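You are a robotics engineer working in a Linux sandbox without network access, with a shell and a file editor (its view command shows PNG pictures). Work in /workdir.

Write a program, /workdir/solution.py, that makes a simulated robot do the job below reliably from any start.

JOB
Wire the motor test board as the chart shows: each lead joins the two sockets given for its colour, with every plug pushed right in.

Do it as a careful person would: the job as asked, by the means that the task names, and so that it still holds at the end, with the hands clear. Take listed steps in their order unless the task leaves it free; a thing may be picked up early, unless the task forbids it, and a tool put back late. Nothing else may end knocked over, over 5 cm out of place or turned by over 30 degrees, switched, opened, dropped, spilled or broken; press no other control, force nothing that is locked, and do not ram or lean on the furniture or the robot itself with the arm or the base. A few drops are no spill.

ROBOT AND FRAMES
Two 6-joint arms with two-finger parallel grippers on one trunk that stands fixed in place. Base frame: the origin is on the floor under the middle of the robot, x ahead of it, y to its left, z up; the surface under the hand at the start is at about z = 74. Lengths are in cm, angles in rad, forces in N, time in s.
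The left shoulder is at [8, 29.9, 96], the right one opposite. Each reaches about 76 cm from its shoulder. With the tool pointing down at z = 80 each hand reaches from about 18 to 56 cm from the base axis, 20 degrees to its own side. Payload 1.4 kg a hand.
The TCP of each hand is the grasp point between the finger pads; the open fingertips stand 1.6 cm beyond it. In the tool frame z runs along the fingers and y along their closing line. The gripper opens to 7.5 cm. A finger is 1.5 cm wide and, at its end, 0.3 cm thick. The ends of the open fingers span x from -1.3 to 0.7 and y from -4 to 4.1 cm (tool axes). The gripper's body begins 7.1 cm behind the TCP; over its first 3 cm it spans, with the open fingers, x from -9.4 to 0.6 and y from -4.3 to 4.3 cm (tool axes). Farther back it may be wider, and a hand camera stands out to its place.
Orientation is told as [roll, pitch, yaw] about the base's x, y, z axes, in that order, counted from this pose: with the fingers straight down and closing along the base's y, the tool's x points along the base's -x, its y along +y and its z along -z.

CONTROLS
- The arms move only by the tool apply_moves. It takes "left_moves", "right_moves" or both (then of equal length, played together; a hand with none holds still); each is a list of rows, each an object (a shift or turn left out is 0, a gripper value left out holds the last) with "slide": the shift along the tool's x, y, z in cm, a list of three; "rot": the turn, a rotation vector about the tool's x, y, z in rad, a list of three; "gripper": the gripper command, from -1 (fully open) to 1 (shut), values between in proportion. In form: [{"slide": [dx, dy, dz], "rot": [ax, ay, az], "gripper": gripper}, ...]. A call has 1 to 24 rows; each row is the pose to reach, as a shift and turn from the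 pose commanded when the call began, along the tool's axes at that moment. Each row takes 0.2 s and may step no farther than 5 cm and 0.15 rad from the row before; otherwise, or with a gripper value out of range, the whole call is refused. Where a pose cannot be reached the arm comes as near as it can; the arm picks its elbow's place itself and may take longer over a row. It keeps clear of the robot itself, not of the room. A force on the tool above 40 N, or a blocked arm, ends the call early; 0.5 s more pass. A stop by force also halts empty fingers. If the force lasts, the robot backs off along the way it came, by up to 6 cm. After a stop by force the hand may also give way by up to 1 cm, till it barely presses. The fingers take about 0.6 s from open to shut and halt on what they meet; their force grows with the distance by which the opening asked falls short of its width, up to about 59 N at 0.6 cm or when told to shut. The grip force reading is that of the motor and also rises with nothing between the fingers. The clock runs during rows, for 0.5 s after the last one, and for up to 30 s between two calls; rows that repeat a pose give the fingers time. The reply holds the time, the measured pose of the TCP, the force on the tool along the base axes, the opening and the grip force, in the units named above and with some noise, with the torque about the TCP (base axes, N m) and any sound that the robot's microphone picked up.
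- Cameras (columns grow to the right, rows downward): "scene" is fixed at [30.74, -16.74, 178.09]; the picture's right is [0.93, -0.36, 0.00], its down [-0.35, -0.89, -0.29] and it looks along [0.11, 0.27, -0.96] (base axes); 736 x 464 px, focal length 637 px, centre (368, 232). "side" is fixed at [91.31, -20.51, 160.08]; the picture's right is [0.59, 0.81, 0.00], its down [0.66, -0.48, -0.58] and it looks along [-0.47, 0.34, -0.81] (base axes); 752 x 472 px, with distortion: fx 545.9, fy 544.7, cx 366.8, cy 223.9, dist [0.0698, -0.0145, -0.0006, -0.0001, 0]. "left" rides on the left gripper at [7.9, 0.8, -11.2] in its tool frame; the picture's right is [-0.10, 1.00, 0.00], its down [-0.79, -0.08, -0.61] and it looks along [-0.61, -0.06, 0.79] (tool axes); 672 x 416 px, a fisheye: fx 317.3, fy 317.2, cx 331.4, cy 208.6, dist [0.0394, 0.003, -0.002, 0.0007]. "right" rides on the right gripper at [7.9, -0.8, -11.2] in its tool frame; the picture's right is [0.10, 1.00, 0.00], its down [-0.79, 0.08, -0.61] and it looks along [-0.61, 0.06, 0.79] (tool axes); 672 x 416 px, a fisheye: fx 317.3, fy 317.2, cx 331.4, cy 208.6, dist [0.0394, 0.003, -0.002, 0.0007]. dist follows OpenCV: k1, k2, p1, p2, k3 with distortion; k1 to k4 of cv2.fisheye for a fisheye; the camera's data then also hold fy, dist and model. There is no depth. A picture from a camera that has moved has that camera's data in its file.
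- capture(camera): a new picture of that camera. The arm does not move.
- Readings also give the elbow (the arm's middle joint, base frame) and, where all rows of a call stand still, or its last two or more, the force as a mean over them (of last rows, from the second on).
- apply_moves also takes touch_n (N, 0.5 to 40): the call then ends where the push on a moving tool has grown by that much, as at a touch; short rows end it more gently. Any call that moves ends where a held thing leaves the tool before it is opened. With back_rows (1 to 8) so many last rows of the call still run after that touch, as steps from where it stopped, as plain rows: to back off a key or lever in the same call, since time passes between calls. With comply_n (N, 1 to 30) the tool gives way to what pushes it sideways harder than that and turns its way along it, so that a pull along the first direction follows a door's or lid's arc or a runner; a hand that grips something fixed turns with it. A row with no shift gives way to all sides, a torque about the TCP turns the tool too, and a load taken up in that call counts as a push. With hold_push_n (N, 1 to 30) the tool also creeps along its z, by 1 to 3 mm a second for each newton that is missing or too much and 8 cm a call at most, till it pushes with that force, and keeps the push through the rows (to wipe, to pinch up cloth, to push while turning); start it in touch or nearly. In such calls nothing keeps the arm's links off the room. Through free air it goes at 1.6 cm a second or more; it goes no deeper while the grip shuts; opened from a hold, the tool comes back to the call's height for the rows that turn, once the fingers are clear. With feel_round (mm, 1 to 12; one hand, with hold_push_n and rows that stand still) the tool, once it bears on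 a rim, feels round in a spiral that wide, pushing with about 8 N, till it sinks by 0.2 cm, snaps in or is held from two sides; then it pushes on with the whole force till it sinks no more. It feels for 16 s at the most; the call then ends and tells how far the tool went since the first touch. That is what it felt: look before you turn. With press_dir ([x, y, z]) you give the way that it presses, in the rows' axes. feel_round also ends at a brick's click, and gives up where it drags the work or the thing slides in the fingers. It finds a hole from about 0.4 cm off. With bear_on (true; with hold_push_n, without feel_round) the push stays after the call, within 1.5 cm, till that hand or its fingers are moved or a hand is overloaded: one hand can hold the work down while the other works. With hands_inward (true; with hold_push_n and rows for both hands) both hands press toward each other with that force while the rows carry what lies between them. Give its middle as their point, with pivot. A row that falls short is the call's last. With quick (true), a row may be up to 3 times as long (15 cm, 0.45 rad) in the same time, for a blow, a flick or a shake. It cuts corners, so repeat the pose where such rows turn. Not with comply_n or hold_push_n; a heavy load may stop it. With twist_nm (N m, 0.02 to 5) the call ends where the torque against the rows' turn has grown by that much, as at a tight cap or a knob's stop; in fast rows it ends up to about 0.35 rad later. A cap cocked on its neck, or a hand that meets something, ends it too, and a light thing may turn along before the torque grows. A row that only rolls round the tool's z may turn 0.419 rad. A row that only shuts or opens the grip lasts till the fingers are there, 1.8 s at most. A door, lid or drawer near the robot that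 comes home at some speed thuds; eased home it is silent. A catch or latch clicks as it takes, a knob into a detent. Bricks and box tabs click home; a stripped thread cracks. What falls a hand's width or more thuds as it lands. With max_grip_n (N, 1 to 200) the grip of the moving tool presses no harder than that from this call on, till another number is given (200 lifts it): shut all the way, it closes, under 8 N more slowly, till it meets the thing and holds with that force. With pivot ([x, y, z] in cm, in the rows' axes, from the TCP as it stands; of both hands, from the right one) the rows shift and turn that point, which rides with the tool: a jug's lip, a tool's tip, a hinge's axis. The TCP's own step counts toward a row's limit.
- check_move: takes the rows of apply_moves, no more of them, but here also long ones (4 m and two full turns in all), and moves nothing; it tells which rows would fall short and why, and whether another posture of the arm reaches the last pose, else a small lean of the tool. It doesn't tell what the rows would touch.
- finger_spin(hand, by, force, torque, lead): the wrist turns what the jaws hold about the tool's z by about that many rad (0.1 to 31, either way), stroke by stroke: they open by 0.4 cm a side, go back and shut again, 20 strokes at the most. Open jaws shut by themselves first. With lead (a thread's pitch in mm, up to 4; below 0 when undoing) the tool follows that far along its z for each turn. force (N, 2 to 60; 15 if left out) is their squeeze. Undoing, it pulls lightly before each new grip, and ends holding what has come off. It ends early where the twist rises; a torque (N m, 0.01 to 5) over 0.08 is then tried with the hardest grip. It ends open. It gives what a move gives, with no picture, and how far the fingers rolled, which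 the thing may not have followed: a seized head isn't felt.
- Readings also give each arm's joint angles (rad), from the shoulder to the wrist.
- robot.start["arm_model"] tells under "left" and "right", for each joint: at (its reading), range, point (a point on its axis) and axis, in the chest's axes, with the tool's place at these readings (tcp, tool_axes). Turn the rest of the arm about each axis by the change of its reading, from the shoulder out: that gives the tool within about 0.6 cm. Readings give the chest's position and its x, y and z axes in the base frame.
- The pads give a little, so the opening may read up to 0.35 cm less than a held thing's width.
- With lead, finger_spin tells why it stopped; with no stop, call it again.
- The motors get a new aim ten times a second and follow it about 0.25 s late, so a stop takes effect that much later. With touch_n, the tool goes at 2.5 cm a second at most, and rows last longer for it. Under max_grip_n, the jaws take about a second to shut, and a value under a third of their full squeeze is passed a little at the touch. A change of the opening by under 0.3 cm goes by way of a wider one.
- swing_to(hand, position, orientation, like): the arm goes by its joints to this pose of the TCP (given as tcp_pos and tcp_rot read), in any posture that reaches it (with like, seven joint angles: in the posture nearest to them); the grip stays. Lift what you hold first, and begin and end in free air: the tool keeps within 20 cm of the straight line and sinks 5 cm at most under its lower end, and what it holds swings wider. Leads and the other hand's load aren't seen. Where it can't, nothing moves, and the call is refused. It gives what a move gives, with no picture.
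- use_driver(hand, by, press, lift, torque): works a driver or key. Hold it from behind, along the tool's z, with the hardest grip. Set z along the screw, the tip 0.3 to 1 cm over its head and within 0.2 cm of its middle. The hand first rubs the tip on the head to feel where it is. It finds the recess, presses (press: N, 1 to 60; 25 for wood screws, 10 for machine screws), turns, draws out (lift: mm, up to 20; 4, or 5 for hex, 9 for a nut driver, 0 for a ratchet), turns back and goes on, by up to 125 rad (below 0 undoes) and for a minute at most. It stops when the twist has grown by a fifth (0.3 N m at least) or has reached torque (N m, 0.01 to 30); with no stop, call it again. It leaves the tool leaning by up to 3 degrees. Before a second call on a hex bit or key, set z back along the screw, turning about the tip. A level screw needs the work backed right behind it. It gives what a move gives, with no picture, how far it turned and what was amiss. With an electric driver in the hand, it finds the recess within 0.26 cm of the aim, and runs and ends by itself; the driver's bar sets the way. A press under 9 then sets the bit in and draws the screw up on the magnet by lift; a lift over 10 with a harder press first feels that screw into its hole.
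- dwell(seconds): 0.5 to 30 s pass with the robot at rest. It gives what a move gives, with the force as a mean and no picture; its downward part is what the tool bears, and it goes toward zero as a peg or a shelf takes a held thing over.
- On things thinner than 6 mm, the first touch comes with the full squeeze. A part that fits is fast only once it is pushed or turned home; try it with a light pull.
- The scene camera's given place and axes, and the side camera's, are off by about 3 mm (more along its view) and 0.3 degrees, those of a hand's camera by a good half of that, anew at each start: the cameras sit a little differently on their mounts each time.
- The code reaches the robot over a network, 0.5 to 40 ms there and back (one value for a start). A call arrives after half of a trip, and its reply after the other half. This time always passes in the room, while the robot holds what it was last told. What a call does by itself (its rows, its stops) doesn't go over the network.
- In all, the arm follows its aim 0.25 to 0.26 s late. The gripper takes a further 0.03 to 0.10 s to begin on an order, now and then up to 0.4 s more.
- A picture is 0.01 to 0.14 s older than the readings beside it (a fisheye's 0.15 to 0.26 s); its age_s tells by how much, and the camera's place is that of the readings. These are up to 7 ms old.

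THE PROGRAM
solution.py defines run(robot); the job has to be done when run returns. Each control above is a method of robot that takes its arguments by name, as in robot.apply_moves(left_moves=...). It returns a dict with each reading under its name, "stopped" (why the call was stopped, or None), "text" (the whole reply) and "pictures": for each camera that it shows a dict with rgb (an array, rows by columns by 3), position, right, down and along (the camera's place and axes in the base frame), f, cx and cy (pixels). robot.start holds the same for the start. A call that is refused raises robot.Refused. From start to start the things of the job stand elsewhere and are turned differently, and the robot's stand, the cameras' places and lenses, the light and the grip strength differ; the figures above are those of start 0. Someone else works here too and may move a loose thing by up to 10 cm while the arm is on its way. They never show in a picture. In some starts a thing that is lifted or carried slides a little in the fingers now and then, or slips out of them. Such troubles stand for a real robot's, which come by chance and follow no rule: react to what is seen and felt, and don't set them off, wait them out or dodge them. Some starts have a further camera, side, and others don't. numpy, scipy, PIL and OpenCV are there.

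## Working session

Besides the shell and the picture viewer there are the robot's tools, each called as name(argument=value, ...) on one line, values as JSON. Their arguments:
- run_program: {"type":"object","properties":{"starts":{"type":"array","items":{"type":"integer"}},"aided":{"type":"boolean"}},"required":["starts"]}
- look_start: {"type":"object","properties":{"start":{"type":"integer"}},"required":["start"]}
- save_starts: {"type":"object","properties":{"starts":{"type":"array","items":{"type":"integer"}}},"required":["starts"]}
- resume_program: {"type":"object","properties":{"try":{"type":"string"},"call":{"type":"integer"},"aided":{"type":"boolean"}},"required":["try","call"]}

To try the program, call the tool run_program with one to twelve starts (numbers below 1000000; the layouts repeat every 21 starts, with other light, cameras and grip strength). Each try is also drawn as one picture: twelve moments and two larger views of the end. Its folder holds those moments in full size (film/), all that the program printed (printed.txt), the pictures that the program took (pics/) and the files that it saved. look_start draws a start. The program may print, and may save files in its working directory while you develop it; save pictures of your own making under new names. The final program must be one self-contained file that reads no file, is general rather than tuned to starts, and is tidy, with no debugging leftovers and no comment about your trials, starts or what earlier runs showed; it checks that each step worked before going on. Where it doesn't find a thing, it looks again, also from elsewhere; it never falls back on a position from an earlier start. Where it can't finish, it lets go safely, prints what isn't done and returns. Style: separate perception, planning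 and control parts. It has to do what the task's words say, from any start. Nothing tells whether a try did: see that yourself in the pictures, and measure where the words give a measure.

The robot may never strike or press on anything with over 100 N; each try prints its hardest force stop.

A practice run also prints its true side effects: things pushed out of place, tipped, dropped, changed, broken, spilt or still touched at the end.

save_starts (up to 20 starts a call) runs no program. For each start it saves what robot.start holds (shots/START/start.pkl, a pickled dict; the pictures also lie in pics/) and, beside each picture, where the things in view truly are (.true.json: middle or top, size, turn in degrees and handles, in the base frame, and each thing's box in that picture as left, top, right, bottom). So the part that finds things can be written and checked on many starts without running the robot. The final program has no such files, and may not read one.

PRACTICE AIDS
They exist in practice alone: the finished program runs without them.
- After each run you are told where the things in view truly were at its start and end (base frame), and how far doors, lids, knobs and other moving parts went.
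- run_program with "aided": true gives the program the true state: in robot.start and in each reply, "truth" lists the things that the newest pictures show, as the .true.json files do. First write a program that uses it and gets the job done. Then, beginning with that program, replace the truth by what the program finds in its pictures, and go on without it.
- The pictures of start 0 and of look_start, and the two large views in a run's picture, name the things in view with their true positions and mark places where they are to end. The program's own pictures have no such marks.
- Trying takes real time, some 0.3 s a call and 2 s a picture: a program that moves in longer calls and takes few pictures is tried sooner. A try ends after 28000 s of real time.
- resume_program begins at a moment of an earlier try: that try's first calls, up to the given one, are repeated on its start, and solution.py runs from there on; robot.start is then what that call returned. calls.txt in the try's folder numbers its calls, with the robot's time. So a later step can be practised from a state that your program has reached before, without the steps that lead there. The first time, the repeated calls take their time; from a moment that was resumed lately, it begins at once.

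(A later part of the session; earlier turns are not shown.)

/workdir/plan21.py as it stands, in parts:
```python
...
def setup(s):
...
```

```bash
cd /workdir; cat src/60_skills.py src/90_dev.py
```

```text
# ----------------------------------------------------------------------------------------------
# Control: what the hands can do with a plug
# ----------------------------------------------------------------------------------------------

HOME_FORCE, MOST_FORCE = 11.5, 19.0  # on a plug that has snapped in, and on one that hasn't
CAUGHT_FORCE = 8.0  # more than the joints' friction shows in free air


class Skills:
    """Each of these checks its own result, and raises Trouble where that isn't right."""

    def __init__(self, rig, board_eye, board):
        self.rig, self.arms, self.board_eye = rig, rig.arms, board_eye
        self.lead_eye = LeadEye(board)
        self.planner = Planner(self.arms, board)
        self.yaws = {}  # the way the hand faced at each socket that it filled
        self.in_socket = {}  # for a hand whose plug may stick in a socket, which one
        self.resting = {}  # for a hand whose plug is just off the bench, the pose that puts it down

    def look(self, hand):
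        """A view from a hand, and whether the board in it told where that hand is."""
        arm, view = self.arms[hand], self.rig.hide_hands(self.rig.picture(hand), hand)
        of_board = view.at(view.pose)
        for plug in self.planner.plugs_at({hand: self.planner.here(hand) for hand in HANDS}):
            for corners in plug.corners():
                of_board.hide(corners, 1)
        for doubt in (1.2, 0.6, 3.0) if arm.calibration.latest else (3.0, 5.0):
            fixed = self.board_eye.fix(of_board, self.planner.board, doubt)
            if fixed:
                arm.calibration.add(arm.q, arm.read.twist_to(fixed.pose * arm.mount.inv()))
                view = view.at(fixed.pose)
                break
        note_look(self, hand, of_board.pose, fixed, doubt)  #DEV
        return view, fixed is not None

    def travel(self, goals, grips=None, stride=3.5):
        """Take the hands to their goals; if something holds one of them back, they return."""
        starts = {hand: self.planner.here(hand) for hand in goals}
        ways = self.planner.journey(goals, stride) if all(goals.values()) else None
        if not ways:
            raise Trouble("there is no free way for the hands")
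        self.rig.follow(ways, grips)
        note_travel(self)  #DEV
        pull = max(norm(arm.force) for arm in self.arms.values())
        if pull > CAUGHT_FORCE:
            self.rig.follow({hand: way[::-1] + [starts[hand]] for hand, way in ways.items()})
            raise Trouble(f"something held a hand back with {pull:.0f} N")
        for hand, arm in self.arms.items():
            if arm.held and arm.opening < 0.2:
                raise Trouble(f"the {hand} hand has lost the {arm.held.colour} plug")

    def survey(self, lean, out=0.0):
        """A look at the bench from both hands."""
        self.travel({hand: self.planner.survey(hand, lean, out) for hand in HANDS}, {hand: OPENING for hand in HANDS})
        return [self.look(hand) for hand in HANDS]

    def grasp_of(self, hand, plug, place):
        grasp, _ = self.planner.grasp(hand, plug, place)
        if not grasp:
            raise Trouble(f"the {hand} hand has no room to take the {plug.colour} plug")
        return grasp

    def come_over(self, hand, plug, place):
        """Bring a hand over a lying plug; returns the plug as it is seen from there."""
        planner = self.planner
        for _ in range(4):
            grasp = self.grasp_of(hand, plug, place)
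            low, *stops = (planner.stop(hand, grasp.pose(plug).shifted(rise * UP), opening=grasp.opening)
                           for rise in (0, *LOOK_RISES))
            stops = [stop for stop in stops if stop]
            for stop in stops:
                self.travel({hand: stop, OTHER[hand]: planner.make_way(OTHER[hand], [low, stops[0], stop])},
                            {hand: grasp.opening})
                view, fixed = self.look(hand)
                found = self.lead_eye.find_again(view, plug)
                if found and fixed:
                    break
            if not found:
                break
            before, plug = plug, found
            if norm(plug.centre - before.centre) < 1.5 and plug.axis @ before.axis > np.cos(14 * DEG):
                return plug
            if norm(plug.centre - before.centre) > 3.0 and not self.arms[OTHER[hand]].held:
                break
        raise Trouble(f"the {plug.colour} plug isn't where it was")

    def close_on(self, hand, plug, on_edge=False):
        """Shut the fingers; they hold the plug if they stop at its width, or at its diagonal where it
        may lie on an edge."""
        arm = self.arms[hand]
        self.rig.grip(hand, 0)
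        held = plug.seen_from(arm.pose)
        note("held", opening=arm.opening, centre=held.centre, axis=held.axis)  #DEV
        if 0.85 < arm.opening < (1.75 if on_edge else 1.35):
            arm.held = Plug(plug.colour, held.centre * (1, 0, 1), unit(held.axis * (1, 0, 1)))
        return arm.held

    def pick(self, hand, plug, place=None):
        """Take a plug from the bench, to put it in or to move it to a place."""
        arm, rig = self.arms[hand], self.rig
        for again in (False, True):
            plug = self.come_over(hand, plug, place)
            grasp = self.grasp_of(hand, plug, place)
            pose = grasp.pose(plug)
            rig.nudge(hand, pose.shifted(1.6 * UP), stride=2.0, opening=grasp.opening)
            rig.aim(hand, np.zeros(3), pose.p + 1.6 * UP, 0.15, 2)
            rig.aim(hand, np.zeros(3), pose.p, 0.12, 2)
            note("grasp", grasp=grasp, error=pose.twist_to(arm.pose))  #DEV
            if self.close_on(hand, plug, place or again and self.planner.elbow_room(plug) > 1.8):
                self.resting[hand] = grasp.pose(place or plug)
                rig.shift(hand, 2.5 * UP - 0.7 * plug.axis)
                if arm.opening > 0.85:
                    return
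                del self.resting[hand]
            print(f"The {hand} fingers closed to {arm.opening:.1f} cm, which isn't a plug's width.")
            self.release([hand], 3.0)
        raise Trouble(f"the {hand} hand got no hold of the {plug.colour} plug")

    def release(self, hands, rise):
        for hand in hands:
            self.arms[hand].held = None
        self.rig.play({}, {hand: OPENING for hand in hands}, rest=2)
        self.rig.play({hand: steps_between(self.arms[hand].command, self.arms[hand].command.shifted(rise * UP), 2.0)
                       for hand in hands})

    def set_down(self, hand):
        """Carry a plug that is just off the bench to its resting place, and let go."""
        pose = self.resting.pop(hand)
        over = self.planner.stop(hand, pose.shifted(2.5 * UP))
        try:
            self.travel({hand: over, OTHER[hand]: self.planner.make_way(OTHER[hand], [over])}, stride=2.0)
            self.rig.nudge(hand, pose.shifted(0.2 * UP))
        finally:
            self.release([hand], 5.0)

    def measure(self, hand):
        """Find how the plug sits in the fingers, by the cameras of both hands."""
        arm = self.arms[hand]
        views = {camera: self.look(camera)[0] for camera in HANDS}
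        views[hand].hidden = np.zeros_like(views[hand].hidden)
        views[OTHER[hand]] = self.rig.hide_hands(views[OTHER[hand]], OTHER[hand], 1)
        plug = fit_held(list(views.values()), arm.held, arm.pose, arm.opening)
        note_held(self, hand, plug, views)  #DEV
        if plug.score < 0.25:
            raise Trouble(f"the {plug.colour} plug can't be made out in the {hand} hand")
        arm.held = plug.seen_from(arm.pose)

    def approach(self, hand, held, index):
        approach = self.planner.approach(hand, held, index)
        if not approach:
            raise Trouble(f"the {hand} hand can't bring the {held.colour} plug to {SOCKET_NAMES[index]}")
        return approach

    def hover(self, hand, index, yaw):
        """Set the pin's tip just over a socket, by eye."""
        arm, rig, socket = self.arms[hand], self.rig, self.planner.socket(index)
        rig.nudge(hand, holding_pose(arm.held, socket + 2.0 * UP, yaw), stride=2.0, rest=2)
        self.look(hand)
        rig.nudge(hand, holding_pose(arm.held, socket + 0.7 * UP, yaw))
        for _ in range(3):
            rig.aim(hand, arm.held.tip, socket + 0.7 * UP, 0.1, 3)
            self.look(hand)
            note_tip(self, hand, index)  #DEV
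            if norm((arm.pose.out(arm.held.tip) - socket)[:2]) < 0.2:
                break
        rig.aim(hand, arm.held.tip, socket + 0.2 * UP, 0.09, 4)
        note_tip(self, hand, index)  #DEV

    def press(self, hand, index):
        """Push the plug in by steps, upright and free of side load; whether it snapped home. A pin that
        stands on the rim, with no slope to guide it, is moved round till it sinks; so is one that sticks."""
        arm, rig, socket = self.arms[hand], self.rig, self.planner.socket(index)
        upright, tip, heard = arm.pose.R, arm.held.tip, ""
        rim_stirs, stuck_stirs = [0.45, 0.8], [0.25]

        def depth():
            return (socket - arm.pose_bearing(tip).out(tip))[2]
        self.in_socket[hand] = index
        rig.shift(hand, -0.55 * UP, stride=0.3, rest=2)
        for _ in range(24):
            (*side, force), snapped = arm.felt_at(tip), "snap" in heard
            note_push(self, hand, index, upright, heard)  #DEV
            on_rim = not snapped and force > 2.5 and depth() < (0.6 if force > 7 else 0.3)
            if on_rim and rim_stirs and norm(side) < 0.7 * force:
                if force > 6:
                    rig.push(hand, tip, np.zeros(6), 0.75 * (arm.felt_at(tip) - 3.5 * UP))
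                before = depth()
                heard += rig.stir(hand, rim_stirs.pop(0))
                if depth() > before + 0.2:
                    rim_stirs = []
            elif force > (HOME_FORCE if snapped else 9.0 if on_rim else MOST_FORCE):
                break
            elif force > HOME_FORCE + 2.5 and stuck_stirs:
                heard += rig.stir(hand, stuck_stirs.pop())
            else:
                heard += rig.drive(hand, tip, upright, -0.2, 0.7 + 0.08 * force)
        rig.ease(hand, tip)
        note_push(self, hand, index, upright, heard)  #DEV
        return "snap" in heard

    def pull(self, hand):
        """Draw the held plug straight out of its socket."""
        arm, socket = self.arms[hand], self.planner.socket(self.in_socket[hand])
        upright, tip = arm.pose.R, arm.held.tip
        for _ in range(20):
            note_push(self, hand, self.in_socket[hand], upright, "")  #DEV
            if (arm.pose_bearing(tip).out(tip) - socket)[2] > 0.3:
                del self.in_socket[hand]
                return self.rig.shift(hand, 1.5 * UP)
            if arm.felt_at(tip)[2] < -MOST_FORCE:
                break
            self.rig.drive(hand, tip, upright, 0.35, 1.2)
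        self.rig.ease(hand, tip)
        raise Trouble(f"the {arm.held.colour} plug doesn't come out of its socket")

    def leave(self, hand):
        """Let go of a plug that stands in a socket, and draw back."""
        arm, index = self.arms[hand], self.in_socket.pop(hand)
        self.planner.seated[index], arm.held = arm.held.colour, None
        self.rig.grip(hand, OPENING)
        self.rig.shift(hand, -7 * heading(self.yaws[index]) + 2 * UP, stride=2.0, rest=2)

    def plug_in(self, hand, index):
        """Put the held plug in a socket, right home, and let go."""
        arm, other = self.arms[hand], OTHER[hand]
        self.resting.clear()
        for _ in range(3):
            approach = self.approach(hand, arm.held, index)
            if not self.arms[other].held:
                self.travel({other: approach.plugging[other]}, stride=2.5)
            self.travel(approach.measuring, stride=2.5)
            self.measure(hand)
            approach = self.approach(hand, arm.held, index)
            self.travel(approach.plugging, stride=2.5)
            self.yaws[index] = approach.yaw
            self.hover(hand, index, approach.yaw)
            if self.press(hand, index):
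                self.leave(hand)
                note_seat(self, hand, index)  #DEV
                return
            print(f"The {arm.held.colour} plug didn't snap into {SOCKET_NAMES[index]}.")
            self.pull(hand)
        raise Trouble(f"the {arm.held.colour} plug won't go into {SOCKET_NAMES[index]}")

    def unplug(self, hand, index):
        """Take hold of a plug in a socket and draw it out."""
        arm, rig, planner = self.arms[hand], self.rig, self.planner
        plug, held = planner.standing(planner.seated[index], index), well_held(planner.seated[index])
        approach = self.approach(hand, held, index)
        self.yaws[index] = approach.yaw
        self.travel(approach.plugging, {hand: OPENING}, stride=2.5)
        self.look(hand)
        pose, back = holding_pose(held, plug.tip + 0.15 * UP, self.yaws[index]), -heading(self.yaws[index])
        rig.nudge(hand, pose.shifted(3.5 * back + 1.0 * UP), stride=2.0, rest=2)
        self.look(hand)
        rig.nudge(hand, pose.shifted(2.0 * back + 0.2 * UP))
        rig.aim(hand, np.zeros(3), pose.p, 0.12, 3)
        if not self.close_on(hand, plug):
            rig.grip(hand, OPENING)
            rig.shift(hand, 7 * back + 2 * UP, stride=2.0)
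            raise Trouble(f"the {hand} hand got no hold of the plug in {SOCKET_NAMES[index]}")
        self.in_socket[hand] = index
        del planner.seated[index]
        self.pull(hand)

    def lay_down(self):
        """Lay the lead that the hands hold on the bench, along the board, and let go."""
        planner = self.planner
        for hand in list(self.resting):
            self.set_down(hand)
        hands = [hand for hand in HANDS if self.arms[hand].held]
        if not hands:
            return
        for height in (8.0, 3.0, 0.6):
            goals = {hand: planner.laying(hand, height) for hand in hands}
            if len(hands) == 1:
                goals[OTHER[hands[0]]] = planner.make_way(OTHER[hands[0]], goals.values())
            if all(goals.values()) or height < 1:
                self.travel(goals, stride=2.0)
        self.release(hands, 6.0)

    def let_go(self):
        self.rig.play({}, {hand: OPENING for hand in HANDS}, rest=2)
        for arm in self.arms.values():
            arm.held = None

    def draw_back(self):
        self.travel({hand: self.planner.survey(hand) for hand in HANDS})


# ---- development layer
import os, pickle, time, traceback, glob, json
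np.set_printoptions(precision=2, suppress=True, linewidth=200)
class D:
    calls = 0; truth = []; t = 0; log = []; t0 = time.time(); pic = {}; robot = None
class Spy:
    def __init__(s, robot): s.r = robot; s.start = robot.start; s.Refused = robot.Refused; D.truth = robot.start.get('truth', [])
    def __getattr__(s, name):
        def f(**kw):
            r = getattr(s.r, name)(**kw); D.calls += 1; D.t = r.get('time', D.t); D.truth = r.get('truth', D.truth)
            if name == 'capture': D.pic[kw['camera']] = D.calls
            extra = [l for l in r['text'].split('\n') if l and not l.startswith(('left_', 'right_', 'time', 'chest', 'left joints a', 'right joints a', 'taken', 'heard: snap', 'stops so far'))]
            if name != 'capture' and (extra or r.get('stopped')): print('   !', D.calls, name, r.get('stopped'), extra, file=LOGF)
            D.log.append(('call', D.calls, name, kw, {k: v for k, v in r.items() if k not in ('pictures', 'text')}))
            return r
        return f
def fmt(v):
    if isinstance(v, Grasp): return str(np.degrees([v.lean, v.swing, v.heel]).round().astype(int)) + 'N' * v.narrow + 'H' * v.high + 'B' * v.backward
    return str(np.round(v, 2)) if isinstance(v, (np.ndarray, float)) else str(v)
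LOGF = open('notes.txt', 'a', buffering=1) if os.path.basename(os.getcwd())[:3].isdigit() else None
def note(kind, **kw):
    print(f'[{D.calls} t{D.t:.0f} r{time.time()-D.t0:.0f}]', kind, *[f'{k}={fmt(v)}' for k, v in kw.items()], file=LOGF)
def true_plug(colour, near):
    ts = [t for t in D.truth if t['name'] == colour + ' plug']
    return min(ts, key=lambda t: norm(np.array(t['centre']) - near)) if ts else None
def note_look(job, hand, view, fixed, doubt):
    arm = job.arms[hand]; v = fixed.pose if fixed else view
    D.log.append(('look', D.calls, hand, (v.p, v.R), fixed is not None, {h: (a.pose.p, a.pose.R, a.opening, a.held and (a.held.colour, a.held.centre, a.held.axis), a.q, a.read.p, a.read.R) for h, a in job.arms.items()}, dict(job.planner.seated), (job.planner.board.p, job.planner.board.R), D.truth))
    if fixed:
        tw = (view * arm.mount.inv()).twist_to(fixed.pose * arm.mount.inv())
        if norm(tw[:3]) > 0.4 or fixed.dev[2].sum() < 10: note('look ' + hand, doubt=doubt, n=int(fixed.dev[2].sum()), d=tw[:3], a=np.degrees(tw[3:]))
    else: note('look ' + hand + ' NOFIX')
def note_plugs(kind, plugs):
    out = []
    for p in plugs:
        t = true_plug(p.colour, p.centre)
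        if p.score > 0.25: out.append(f"{p.centre.round(1)}h{np.degrees(np.arctan2(p.axis[1], p.axis[0])):.0f} s{p.score:.2f}" + (f" e{(p.centre + .4 * p.axis - t['centre']).round(1)}" if t else ''))
    note(kind + ' ' + (plugs[0].colour if plugs else '-') + ' ' + ' | '.join(out))
def note_held(job, hand, plug, views):
    arm = job.arms[hand]; h = plug.seen_from(arm.pose); t = true_plug(plug.colour, plug.centre)
    D.log.append(('held', D.calls, hand, dict(D.pic), (h.centre, h.axis)))
    note('inhand ' + hand, s=plug.score, parts=plug.parts, dtip=h.tip - arm.held.tip, tip=h.tip, pitch=float(np.degrees(np.arctan2(h.axis[2], h.axis[0]))), tilt=float(np.degrees(np.arccos(-plug.axis[2]))), truth=t and (plug.centre + .4 * plug.axis - t['centre'], t['tilt']))
def note_tip(job, hand, index):
    arm = job.arms[hand]; s = job.planner.socket(index); col = arm.held.colour if arm.held else job.planner.seated.get(index); t = col and true_plug(col, s)
    note(f'tip {index}', est=arm.pose.out(arm.held.tip) - s if arm.held else None, truth=t and (t['centre'], t['tilt']))
def note_push(job, hand, index, upright, heard):
    arm = job.arms[hand]; s = job.planner.socket(index); t = true_plug(arm.held.colour, s); tip = arm.held.tip; pose = arm.pose_bearing(tip)
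    note('push', F=arm.force.round(1), felt=arm.felt_at(tip).round(1), tip=pose.out(tip) - s, rot=np.degrees(turn_of(pose.R @ upright.T)).round(1), heard=heard, truth=t and (t['centre'], t['tilt']))
def note_seat(job, hand, index):
    t = true_plug(job.planner.seated[index], job.planner.socket(index)); note(f'SEAT {index} {job.planner.seated[index]}', truth=t and (t['centre'], t['tilt']))
def opt(name, default=None):
    return json.load(open('/workdir/opt.json')).get(name, default)
def note_travel(job):
    f = [float(norm(a.force)) for a in job.arms.values()]
    if max(f) > 4: note('travel force', f=np.array(f))
    if opt('film') and any(a.held for a in job.arms.values()):
        cv2.imwrite(f'f{D.calls:04d}.png', job.rig.picture(opt('film')).rgb[..., ::-1])
    if D.t > opt('limit', 900): raise KeyError('dev time limit')
def checkpoint(job):
    robot = job.rig.robot; job.rig.robot = None; s = job.skills; eyes = s.board_eye, s.lead_eye; s.board_eye = s.lead_eye = None
    import cloudless
    cloudless.dump((D.calls, D.t, job), f'ck_{D.calls}.pkl')
    job.rig.robot = robot; s.board_eye, s.lead_eye = eyes; note('checkpoint'); save_log()
def save_log(): pickle.dump(D.log, open('log.pkl', 'wb'))
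_run = run
def run(robot):
    import sys; sys.path.insert(0, '/workdir'); import cloudless
    spy = Spy(robot)
    try:
        if robot.start.get('time', 1) > 0 or 'time' not in robot.start:
            D.calls, D.t, job = cloudless.load(open('/workdir/resume.txt').read().strip(), globals())
            job.rig.robot = spy; job.skills.board_eye, job.skills.lead_eye = BoardEye(), LeadEye(job.planner.board); job.wire_all()
        elif os.path.exists('/workdir/mode.txt'): exec(open('/workdir/mode.txt').read(), dict(globals(), spy=spy))
        else: _run(spy)
    except Exception: traceback.print_exc(file=sys.stdout)
    finally: note('end'); save_log()
```

```bash
cd /workdir; cat src/10_geometry.py src/30_kinematics.py src/24_leads.py; cat plan21.py /tmp/p2.py
```

```text
"""Wire the motor test board as its chart shows.

Each plug is taken from the bench with the hand leaning along it, stood upright, measured in the
fingers by both hand cameras, set over its socket by eye and pushed home under force control.
Lengths are in cm, angles in rad, forces in N.
"""
import copy
import itertools
from collections import Counter
from dataclasses import dataclass

import cv2
import numpy as np
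from scipy import ndimage, sparse
from scipy.optimize import least_squares
from scipy.sparse import csgraph
from scipy.spatial.transform import Rotation

# ----------------------------------------------------------------------------------------------
# Geometry
# ----------------------------------------------------------------------------------------------

AHEAD, LEFT, UP = np.eye(3)
TOOL_DOWN = np.diag([-1.0, 1.0, -1.0])
HANDS = ("left", "right")
SIDE = {"left": 1.0, "right": -1.0}
OTHER = {"left": "right", "right": "left"}
DEG = np.pi / 180


def norm(v):
    return np.linalg.norm(v, axis=-1)


def unit(v):
    v = np.asarray(v, float)
    return v / (norm(v)[..., None] + 1e-12)


def cross(a, b):
    a, b = np.asarray(a), np.asarray(b)
    return a[..., [1, 2, 0]] * b[..., [2, 0, 1]] - a[..., [2, 0, 1]] * b[..., [1, 2, 0]]


def turn(v):
    """Rotation matrix of a rotation vector."""
    return cv2.Rodrigues(np.asarray(v, float))[0]


def turn_of(R):
    """Rotation vector of a rotation matrix."""
    return Rotation.from_matrix(R).as_rotvec()


def heading(angle):
    return np.array([np.cos(angle), np.sin(angle), 0.0])


def orthonormal(M):
    u, _, vt = np.linalg.svd(np.asarray(M, float))
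    return u @ vt


def tool_axes(z, x):
    """Axes with this z, and x as near as can be to the one given."""
    z = unit(z)
    x = unit(x - z * (x @ z))
    return np.array([x, cross(z, x), z]).T


class Pose:
    """A frame: its origin p and its axes, the columns of R."""

    def __init__(self, p, R):
        self.p, self.R = np.asarray(p, float), np.asarray(R, float)

    def __mul__(self, other):
        return Pose(self.p + self.R @ other.p, self.R @ other.R)

    def inv(self):
        return Pose(-self.R.T @ self.p, self.R.T)

    def out(self, points):
        """Points of this frame, told in the outer one."""
        return np.asarray(points, float) @ self.R.T + self.p

    def into(self, points):
        """Points of the outer frame, told in this one."""
        return (np.asarray(points, float) - self.p) @ self.R

    def shifted(self, d):
        return Pose(self.p + d, self.R)

    def moved(self, twist):
        """Shifted by twist[:3] and turned about its own origin by twist[3:] (outer axes)."""
        return Pose(self.p + twist[:3], turn(twist[3:]) @ self.R)

    def twist_to(self, other):
        return np.r_[other.p - self.p, turn_of(other.R @ self.R.T)]


def box_distance(points, low, high):
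    """Signed distance of points from a box."""
    d = np.maximum(np.asarray(low) - points, points - np.asarray(high))
    return norm(np.maximum(d, 0)) + np.minimum(d.max(axis=-1), 0)


# ----------------------------------------------------------------------------------------------
# The shapes of the things
# ----------------------------------------------------------------------------------------------

# Board frame: origin in the middle of the row of sockets, x to the back, y to the left, z up.
MODULES = ("FUSE", "BATTERY", "SWITCH", "MOTOR", "METER")
TERMINALS = (("IN", "OUT"), ("+", "-"), ("IN", "OUT"), ("+", "-"), ("+", "-"))
MODULE_PITCH, SOCKET_GAP, PANEL_HEIGHT = 9.6, 4.2, 4.0
BENCH_Z = 74.0
SOCKET_NAMES = [f"{m} {t}" for m, pair in zip(MODULES, TERMINALS) for t in pair]
SOCKETS = np.array([[0, (2 - k) * MODULE_PITCH + s * SOCKET_GAP / 2, 0]
                    for k in range(5) for s in (1, -1)])
BOARD_SOLIDS = (
    ((-4.3, -24.7, -9), (10.3, 24.7, -2.8)),  # base plate
    ((-3.0, -23.5, -9), (9.0, 23.5, 0.0)),  # modules
    ((3.5, -23.0, -9), (9.0, 23.0, 2.5)),  # fuse, battery holder, lever, dial
    ((3.5, -13.5, -9), (9.0, -6.0, 4.5)),  # motor
    ((17.0, -40.0, -9), (50.0, 40.0, 40.0)),  # chart
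)

BODY_LENGTH, BODY_WIDTH, PIN_LENGTH, SLEEVE_LENGTH = 3.0, 1.2, 1.6, 0.8
PIN_TIP = BODY_LENGTH / 2 + PIN_LENGTH  # from the middle of a plug's body
LYING_Z = BENCH_Z + BODY_WIDTH / 2
CABLE_LENGTH = 33.0

FULL_OPENING = 7.5
CAMERA_IN_TOOL = np.array([7.9, 0.0, -11.2])
CAMERA_DIP = 52.3 * DEG  # of its view, under the level, with the tool straight down
# Cuts through a finger: tool z, least x, greatest x, thickness.
FINGER_CUTS = np.array([[1.45, -0.5, 0.7, 0.3], [0.0, -1.8, 0.7, 0.6], [-2.0, -3.5, 0.7, 1.15],
                        [-3.7, -5.0, 0.7, 1.8], [-4.9, -7.0, 0.7, 2.25], [-5.6, -9.3, 0.7, 2.55],
                        [-7.0, -9.4, 0.7, 2.55]])
HAND_BODY = np.array(list(itertools.product((-9.4, -4.4, 0.7), (-4.5, 0, 4.5), (-7.1, -10.0))))
HAND_MOTOR = np.array([(-4.4 + 3.3 * np.cos(a), 3.3 * np.sin(a), z)
                       for a in np.arange(6) * np.pi / 3 for z in (-10, -17)])
HAND_CAMERA = np.vstack([CAMERA_IN_TOOL + 2.0 * np.vstack([np.eye(3), -np.eye(3)]), (1.0, 0, -12.0)])


def finger_points(opening, side):
    """Corners of the cuts through one finger, in the tool frame."""
    return np.array([[x, side * (opening / 2 + y), z] for z, x0, x1, thick in FINGER_CUTS
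                     for x in (x0, x1) for y in (0, thick)])


def hand_pieces(opening):
    """The corners of convex pieces that make up a hand, in the tool frame."""
    fingers = [finger_points(opening, side) for side in (1, -1)]
    return [finger[i:i + 8] for finger in fingers for i in range(0, len(finger) - 4, 4)] \
        + [HAND_BODY, HAND_MOTOR, HAND_CAMERA]


def hand_points(opening):
    return np.vstack([finger_points(opening, 1), finger_points(opening, -1), HAND_BODY, HAND_MOTOR,
                      HAND_CAMERA])


# ----------------------------------------------------------------------------------------------
# The arms: kinematics and the error of their readings
# ----------------------------------------------------------------------------------------------

JOINTS = [0, 1, 3, 4, 5, 6]
HAND_BALLS = np.array([(1.7, 0, 2.2, 1.3), (-0.3, 0, 0.3, 2), (-1.5, 0, -2.8, 3), (-1.8, 2, -7.5, 3.4), (-1.8, -2, -7.5, 3.4),
                       (-6.8, 2, -7.5, 3.4), (-6.8, -2, -7.5, 3.4), (-4.4, 0, -13, 4), (3, 0, -12, 2),
                       (*CAMERA_IN_TOOL, 2.5)])
# How far each joint gives, in rad / N m: in all, and without its motor reading it.
JOINT_GIVE = 1 / np.array([330.0, 400.0, 380.0, 11.3, 11.3, 10.0])
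UNREAD_GIVE = np.array([0, 0, 0, 1, 1, 1]) / 72.0
# The robot keeps its hands off its mounting plate (a box) and its shoulders (posts); chest frame.
PLATE = ((-40, -60, -96), (16.5, 60, -10.1))
SHOULDER, SHOULDER_RADIUS, WRIST_RADIUS = (3.0, 30.0), 9.5, 5.2


class Chain:
    """Forward and inverse kinematics of one arm, as its motors tell them."""

    def __init__(self, model, chest):
        self.chest = chest
        self.rest = np.array(model["at"])[JOINTS]
        self.low, self.high = np.array(model["range"])[JOINTS].T
        self.points = chest.out(np.array(model["point"])[JOINTS])
        self.axes = unit(np.array(model["axis"])[JOINTS]) @ chest.R.T
        self.tool = chest * Pose(model["tcp"], orthonormal(np.array(model["tool_axes"]).T))

    def frames(self, q):
        """The tool's pose, and a point and the axis of each joint."""
        R, t = np.eye(3), np.zeros(3)
        points, axes = np.empty((6, 3)), np.empty((6, 3))
        for j in range(6):
            points[j], axes[j] = R @ self.points[j] + t, R @ self.axes[j]
            step = turn(self.axes[j] * (q[j] - self.rest[j]))
            t = t + R @ (self.points[j] - step @ self.points[j])
            R = R @ step
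        return Pose(t, R) * self.tool, points, axes

    def forward(self, q):
        return self.frames(q)[0]

    def jacobian(self, q, point=np.zeros(3)):
        """Of a point given in the tool frame."""
        tool, points, axes = self.frames(q)
        return np.vstack([cross(axes, tool.out(point) - points).T, axes.T])

    def inverse(self, goal, q, margin=0.0):
        """Joint angles near q that reach the goal, and by how much they miss it."""
        q, weight = np.array(q, float), np.array([1, 1, 1, 20, 20, 20])
        for _ in range(40):
            tool, points, axes = self.frames(q)
            error = np.r_[goal.p - tool.p, cv2.Rodrigues(goal.R @ tool.R.T)[0].ravel()] * weight
            if norm(error) < 0.004:
                break
            J = np.vstack([cross(axes, tool.p - points).T, 20 * axes.T])
            step = np.linalg.solve(J.T @ J + 0.5 * np.eye(6), J.T @ error)
            new = np.clip(q + step * min(1, 0.5 / np.abs(step).max()),
                          self.low + margin, self.high - margin)
            if np.abs(new - q).max() < 1e-5:
                break
            q = new
        return q, norm(error)

    def posture(self, goal, margin=0.08):
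        """Elbow-up joint angles for the goal, clear of the joints' ends, or None."""
        wrist = goal.out([-4.4, 0, -18]) - self.points[0]
        for bends in ((0.6, 1.5, 0.6), (0.0, 2.5, -0.4)):
            q = np.array([np.arctan2(wrist[1], wrist[0]) * self.axes[0, 2], *bends, 1.57, 0.0])
            tool, _, axes = self.frames(q)
            q[5] = np.clip(turn_of(goal.R @ tool.R.T) @ axes[5], -1.9, 1.9)
            q, miss = self.inverse(goal, q, margin)
            if miss < 0.05 and q[2] > 0.35:
                return q
        return None

    def from_body(self, q, opening):
        """The gap between the hand or its wrist and the space that the robot keeps free round itself."""
        tool, joints, _ = self.frames(q)
        points = self.chest.into(np.vstack([joints[3:5], tool.out(hand_points(opening))]))
        post = np.maximum(norm(np.c_[points[:, 0], np.abs(points[:, 1])] - SHOULDER) - SHOULDER_RADIUS, points[:, 2])
        gaps = np.minimum(box_distance(points, *PLATE), post)
        return min(gaps[:2].min() - WRIST_RADIUS, gaps[2:].min())

    def skeleton(self, q):
        """Balls (centres, radii) that hold the arm and its hand."""
        tool, points, _ = self.frames(q)
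        links = [a + (b - a) * t for a, b in ((points[1], points[2]), (points[2], points[3]))
                 for t in (0.25, 0.5, 0.75, 1.0)]
        return (np.vstack([links, points[4], tool.out(HAND_BALLS[:, :3])]),
                np.r_[[4.5] * 7, 5.4, 5.7, HAND_BALLS[:, 3]])


class Calibration:
    """Learns from looks at the board where a tool truly is for given motor readings."""

    NOISE = np.array([0.15] * 3 + [0.006] * 3)

    def __init__(self, chain):
        self.chain = chain
        self.spread = np.r_[[0.01] * 3, [0.04] * 3, [0.01] * 2, [0.03] * 3, [0.5] * 3, [0.5] * 3,
                            [0.01] * 3]
        self.normal = np.diag(self.spread ** -2.0)
        self.evidence = np.zeros(len(self.spread))
        self.weights = np.zeros(len(self.spread))
        self.latest = None

    def _basis(self, q):
        """Tool twists of joint offsets, of sag under gravity, and of base and tool offsets."""
        tool, points, axes = self.chain.frames(q)
        J = np.vstack([cross(axes, tool.p - points).T, axes.T])
        lever = cross(tool.out([-4.0, 0, -10.0]) - points, -UP)
        load = np.einsum("ij,ij->i", lever, axes) / np.array([1, 40, 30, 12, 8, 2])
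        offsets = np.zeros((6, 9))
        offsets[:3, :3], offsets[:3, 3:6], offsets[3:, 6:] = np.eye(3), tool.R, tool.R
        return np.hstack([J, (J * load)[:, 1:], offsets])

    def add(self, q, twist):
        A = self._basis(q)
        self.normal += A.T @ (A / self.NOISE[:, None] ** 2)
        self.evidence += A.T @ (twist / self.NOISE ** 2)
        self.weights = np.linalg.solve(self.normal, self.evidence)
        self.latest = (np.array(q), twist - A @ self.weights)

    def twist(self, q):
        """From the pose as read to the true one; the latest look counts fully near its posture."""
        twist = self._basis(q) @ self.weights
        if self.latest is not None:
            twist = twist + self.latest[1] * np.exp(-(norm(q - self.latest[0]) / 0.6) ** 2)
        return twist


# ----------------------------------------------------------------------------------------------
# Perception: leads
# ----------------------------------------------------------------------------------------------

@dataclass
class Lead:
    """A lead on the bench: its plugs (the left one first), points along it from one to the other,
    and how clearly its colour shows at each of them. One plug may be all that was found of it."""
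    plugs: list
    line: np.ndarray
    showing: np.ndarray

    def balls(self):
        """Centres and radii of balls that fill it."""
        along = np.r_[np.linspace(-1.0, 1.0, 5), -1.9, 1.9, 2.4, 2.9]
        ends = [np.c_[plug.centre + np.outer(along, plug.axis), np.where(np.abs(along) < 1.5, 0.62, 0.25)]
                for plug in self.plugs]
        return np.vstack(ends + [np.c_[self.line[:, :2], np.tile((BENCH_Z + 0.2, 0.2), (len(self.line), 1))]])

    def crossings(self, other):
        """The points at which the two cross, and for each whether this is the one whose colour breaks off."""
        gaps, found = norm(self.line[:, None] - other.line), []
        runs, count = ndimage.label(gaps.min(1) < 0.6)
        for run, in ndimage.find_objects(runs, count):
            ends = self.line[[max(run.start - 1, 0), min(run.stop, len(self.line) - 1)]]
            nearest = np.clip(norm(ends[:, None] - other.line).argmin(1), 2, len(other.line) - 3)
            sides = cross(other.line[nearest + 2] - other.line[nearest - 2], ends - other.line[nearest])[:, 2]
            if sides.prod() < 0:
                found.append((self.line[run].mean(0),
                              self.showing[run].min() < other.showing[gaps[run].min(0) < 0.6].min()))
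        return found

    def lies_under(self, other):
        return any(under for _, under in self.crossings(other))

    def uncrossed(self, end, leads):
        """The place of one plug at which its cable is off the lead that it crosses first; None if it
        passes under that."""
        plug = self.plugs[end]
        crossings = [(norm(point - plug.centre), point, under, other) for other in leads if other is not self
                     for point, under in self.crossings(other)]
        reach, point, under, other = min(crossings, key=lambda crossing: crossing[0])
        if under:
            return None
        beside = other.line[(np.abs(norm(other.line - point) - reach) + 0.5 * norm(other.line - plug.centre)).argmin()]
        way = unit(beside - point)
        over = cross(UP, way) * np.sign(cross(plug.centre - point, way)[2])
        axis = unit(reach * way + 3.0 * over)
        return Plug(plug.colour, point + reach * axis + BODY_WIDTH / 2 * UP, axis)


class LeadEye:
    """Finds leads on the bench: two plugs of a colour with the right length of cable between them."""

    LOW, HIGH = (-36, -46), (-3, 36)  # of the stretch of bench that is searched, in the board frame

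    def __init__(self, board):
        self.plug_eye = PlugEye()
        self.frame = Pose(np.r_[board.p[:2], LYING_Z + 0.1], board.R)
        x, y = np.meshgrid(*map(np.arange, self.LOW, self.HIGH, [PlugEye.STEP] * 2), indexing="ij")
        self.grid = self.frame.out(np.dstack([x, y, 0 * x - 0.35]))
        cells = np.arange(x.size).reshape(x.shape)
        links = [(cells[:-1], cells[1:]), (cells[:, :-1], cells[:, 1:]), (cells[:-1, :-1], cells[1:, 1:]),
                 (cells[:-1, 1:], cells[1:, :-1])]
        self.links = np.hstack([(a.ravel(), b.ravel()) for a, b in links])

    def _cell(self, point):
        return int(norm((self.grid - point)[..., :2]).argmin())

    def find(self, evidences, colour):
        """The lead of this colour, or None."""
        plugs = self.plug_eye.search(evidences, colour, self.frame, self.LOW, self.HIGH, 7 if colour == "black" else 4)
        note_plugs("found", plugs)  #DEV
        shows = self.plug_eye.plan(evidences, colour, self.grid)[..., 0] + 0.5
        points, toll = self.grid.reshape(-1, 3), 1 + 8 * (1 - shows.ravel()) ** 2
        a, b = self.links
        graph = sparse.csr_matrix(((toll[a] + toll[b]) * norm(points[a] - points[b]), (a, b)), (len(toll),) * 2)
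        tails, best, lead = [self._cell(plug.tail) for plug in plugs], 1.3, None
        for i, first in enumerate(plugs[:-1]):
            before = csgraph.dijkstra(graph, False, tails[i], return_predecessors=True)[1]
            for j, second in enumerate(plugs[i + 1:], i + 1):
                path = [tails[j]]
                while before[path[-1]] >= 0:
                    path.append(before[path[-1]])
                cable = ndimage.uniform_filter1d(points[path], 5, axis=0, mode="nearest")
                length = norm(np.diff(cable, axis=0)).sum()
                score = (first.score + second.score + shows.ravel()[path].mean()
                         - 0.15 * max(abs(length - CABLE_LENGTH) - 1.5, 0))
                if score > best:
                    best, lead = score, self._lead([second, first], cable, shows)
                    lead.dev = (score, length)  #DEV
        if not lead and plugs and plugs[0].score > 0.55:
            return self._lead(plugs[:1], np.zeros((0, 3)), shows)
        return lead

    def _lead(self, plugs, cable, shows):
        ends = [plug.centre + np.outer(np.arange(1.2, -2.3, -0.2), plug.axis) for plug in plugs]
        line = np.vstack([ends[0], cable] + [end[::-1] for end in ends[1:]]) * (1, 1, 0) + BENCH_Z * UP
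        showing = ndimage.map_coordinates(shows, ((self.frame.into(line)[:, :2] - self.LOW) / PlugEye.STEP).T, order=1)
        if plugs[0].colour == "black":  # it never shows well next to a colour; that colour has to tell
            showing[:] = 0.5
        return Lead(sorted(plugs, key=lambda plug: -self.frame.into(plug.centre)[1]), line, showing)

    def find_again(self, view, plug):
        """A lying plug in a view from close by: about where it was, else some way off; or None."""
        evidence = Evidence(view, norm(plug.centre - view.pose.p))
        found = self._close_fit(evidence, plug)
        if not found:
            frame = Pose(np.r_[plug.centre[:2], LYING_Z], np.eye(3))
            fits = [self._close_fit(evidence, guess)
                    for guess in self.plug_eye.search([evidence], plug.colour, frame, (-12, -12), (12, 12), 5)]
            found = max((fit for fit in fits if fit and fit.score > 0.42), key=lambda fit: fit.score, default=None)
        return found

    def _close_fit(self, evidence, guess):
        if guess.colour == "black":  # its shadow is as dark as itself, but has no sharp edge
            view, tool = evidence.view.at(evidence.view.pose), Pose(guess.centre, tool_axes(-UP, guess.axis))
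            coloured = ndimage.binary_opening(np.max([evidence.maps[colour] for colour in HUES], axis=0) > 0.5)
            view.hidden = view.hidden | ndimage.binary_dilation(coloured, iterations=4)
            plug = fit_outline([view], guess.seen_from(tool), tool, (0.5, 0.5, 0.08, 0.04, 0.08))
            plug.score *= not view.sample(plug.centre[None, None], coloured.astype(np.uint8)).any()
        else:
            plug = self.plug_eye.refine([evidence], guess, 0.5, 0.08)
        note_plugs("close", [plug])  #DEV
        return plug if plug.score > 0.36 and norm(plug.centre - guess.centre) < 2.2 else None
import sys; from devutil import *
import lib
Bs=pickle.load(open('/workdir/v/boards.pkl','rb'))
def setup(s):
    st,th=shot(s); arms={h:Arm(h,st) for h in HANDS}; b=np.round((Bs[s%21][:2]-(44.5,1.5))/5)*5+(44.5,1.5)
    P=Planner(arms,Pose(np.r_[b,78],np.eye(3))); tp=trueplugs(th)
    for c in COLOURS:
        pl=sorted([Plug(c,p,a) for cc,p,a in tp if cc==c and a is not None],key=lambda p:-p.centre[1]); L=[u for u in th if u['name']==c+' test lead']
        if len(pl)!=2: print('   ??',s,c,len(pl)); continue
        C=np.array(L[0]['corners']); C=C[np.argsort(-C[:,1])]; t=np.linspace(0,1,150)
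        line=pl[0].tail+(pl[1].tail-pl[0].tail)*t[:,None]; line[:,2]=74
        P.leads[c]=Lead(pl,line,np.ones(150))
    return P
if __name__=='__main__':
  for s in map(int,sys.argv[1:]):
    P=setup(s); t=time.time(); out=[]; allleads=P.leads
    for c,l in allleads.items():
        P.leads={c:l}
        for h,p in zip(HANDS,l.plugs):
            g,cost=P.grasp(h,p)
            if not g or g.awkwardness>0.5: out.append(f'{c[:3]}-{h[0]} x{p.centre[0]:.0f} y{p.centre[1]:.0f} '+(fmt(g) if g else 'NONE'))
    print(s,P.board.p[:2],out,'%.1f'%(time.time()-t))
import sys; sys.path.insert(0,'/workdir')
from plan21 import *
P=setup(8); P.leads={'blue':P.leads['blue']}
t=time.time(); s=P.next_step(Counter(),Counter()); print(s,time.time()-t)
for h,p in s.picks.items(): print(fmt(P.grasp(h,p,s.place)[0]))
L,K=looks('022_start55'); P=setup(13); P.board=K[144]['board']; ev=[Evidence(viewof(K[n]),40) for n in (144,145,147,148)]
eye=LeadEye(P.board); import lib; lib.note_plugs=lambda *a:None
P.leads={c:eye.find(ev,c) for c in ('red','blue','black')}
t=time.time(); s=P.next_step(Counter(),Counter()); print(s,time.time()-t)
for h,p in s.picks.items(): print(fmt(P.grasp(h,p,s.place)[0]))
for c,l in P.leads.items(): print(c,[l.uncrossed(e,P.leads.values()) for e in (0,1)])
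CH={"red": (0, 2), "yellow": (1, 4), "green": (5, 8), "blue": (6, 9), "black": (3, 7)}
for s in range(21):
    P=setup(s); P.leads={}; bad=[]
    for c,ix in CH.items():
        for h,i in zip(HANDS,ix):
            P.seated={k:cc for cc,kk in CH.items() for k in kk if cc!=c}; 
            if h=='right': P.seated[ix[0]]=c
            P.arms['right'].held=well_held(c); P.arms['left'].held=well_held(c) if h=='left' else None
            a=P.approach(h,well_held(c),i)
            if not a: bad.append((c,i))
    P.arms['left'].held=well_held(c)
    print(s,P.board.p[:2],bad,[[bool(P.laying(h,z)) for z in (8,3,.6)] for h in HANDS],[bool(P.survey(h,l,o)) for h in HANDS for l in SURVEY_LEANS for o in (0,9,-4)].count(False))
```

```bash
cd /workdir; ls shots/8 shots/8/pics; python3 plan21.py 8 11 12 20; python3 - <<'E'
from plan21 import *
for s in (8,11,12,20):
    P=setup(s)
    print(s,P.board.p)
    for c,l in P.leads.items(): print('  ',c,[(p.centre[:2].round(1),round(np.degrees(np.arctan2(p.axis[1],p.axis[0])))) for p in l.plugs])
E
```

```text
shots/8:
pics
start.pkl

shots/8/pics:
000_left.json
000_left.png
000_left.true.json
000_right.json
000_right.png
000_right.true.json
000_scene.json
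000_scene.png
000_scene.true.json
000_side.json
000_side.png
000_side.true.json
8 [44.5  6.5] ['blu-l x18 y27 NONE', 'blu-r x20 y-10 [ 30 -20  -8]'] 0.3
11 [44.5 11.5] ['gre-l x38 y33 [ 30 -10   0]N', 'blu-l x19 y22 [30 20  8]', 'blu-r x19 y-15 [ 30 -20  -8]'] 0.1
12 [44.5 11.5] ['red-l x19 y30 [30 10 16]'] 0.1
20 [44.5 11.5] ['gre-r x40 y-19 [30 20  8]', 'blu-r x20 y-20 [ 30 -20  -8]'] 0.1
8 [44.5  6.5 78. ]
   red [(array([23.7, 24.5]), 88), (array([ 22.8, -12.6]), -92)]
   yellow [(array([33.2, 19.8]), 81), (array([ 27.8, -16.9]), -95)]
   green [(array([31. , 28.6]), 97), (array([35. , -8.4]), -85)]
   blue [(array([18.2, 27.1]), 90), (array([ 19.6, -10.1]), -88)]
   black [(array([27.5, 29.4]), 95), (array([32.1, -7.3]), -74)]
11 [44.5 11.5 78. ]
   red [(array([21.7, 19.2]), 122), (array([ 34.5, -15.2]), -81)]
   yellow [(array([30.7, 23.2]), 97), (array([ 30.6, -13.7]), -85)]
   green [(array([38. , 32.5]), 88), (array([37.3, -4.7]), -90)]
   blue [(array([19.3, 22.2]), 90), (array([ 19.5, -15. ]), -88)]
   black [(array([24.8, 32.8]), 99), (array([28.5, -4.2]), -83)]
12 [44.5 11.5 78. ]
   red [(array([18.9, 30.3]), 97), (array([23.6, -6.5]), -76)]
   yellow [(array([33.1, 26.8]), 88), (array([ 32.4, -10.4]), -92)]
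   green [(array([36.4, 26.2]), 88), (array([ 35.9, -11. ]), -90)]
   blue [(array([21.9, 22.4]), 92), (array([ 22.6, -14.7]), -88)]
   black [(array([27.8, 26.8]), 92), (array([ 29.2, -10.4]), -88)]
20 [44.5 11.5 78. ]
   red [(array([25.6, 25.3]), 95), (array([ 23.7, -11.4]), -102)]
   yellow [(array([32.7, 18.5]), 88), (array([ 31.2, -18.7]), -92)]
   green [(array([37.4, 18.4]), 95), (array([ 40.2, -18.7]), -85)]
   blue [(array([23. , 17.2]), 83), (array([ 19.9, -19.6]), -83)]
   black [(array([30. , 26.3]), 88), (array([ 29.4, -10.9]), -90)]
```

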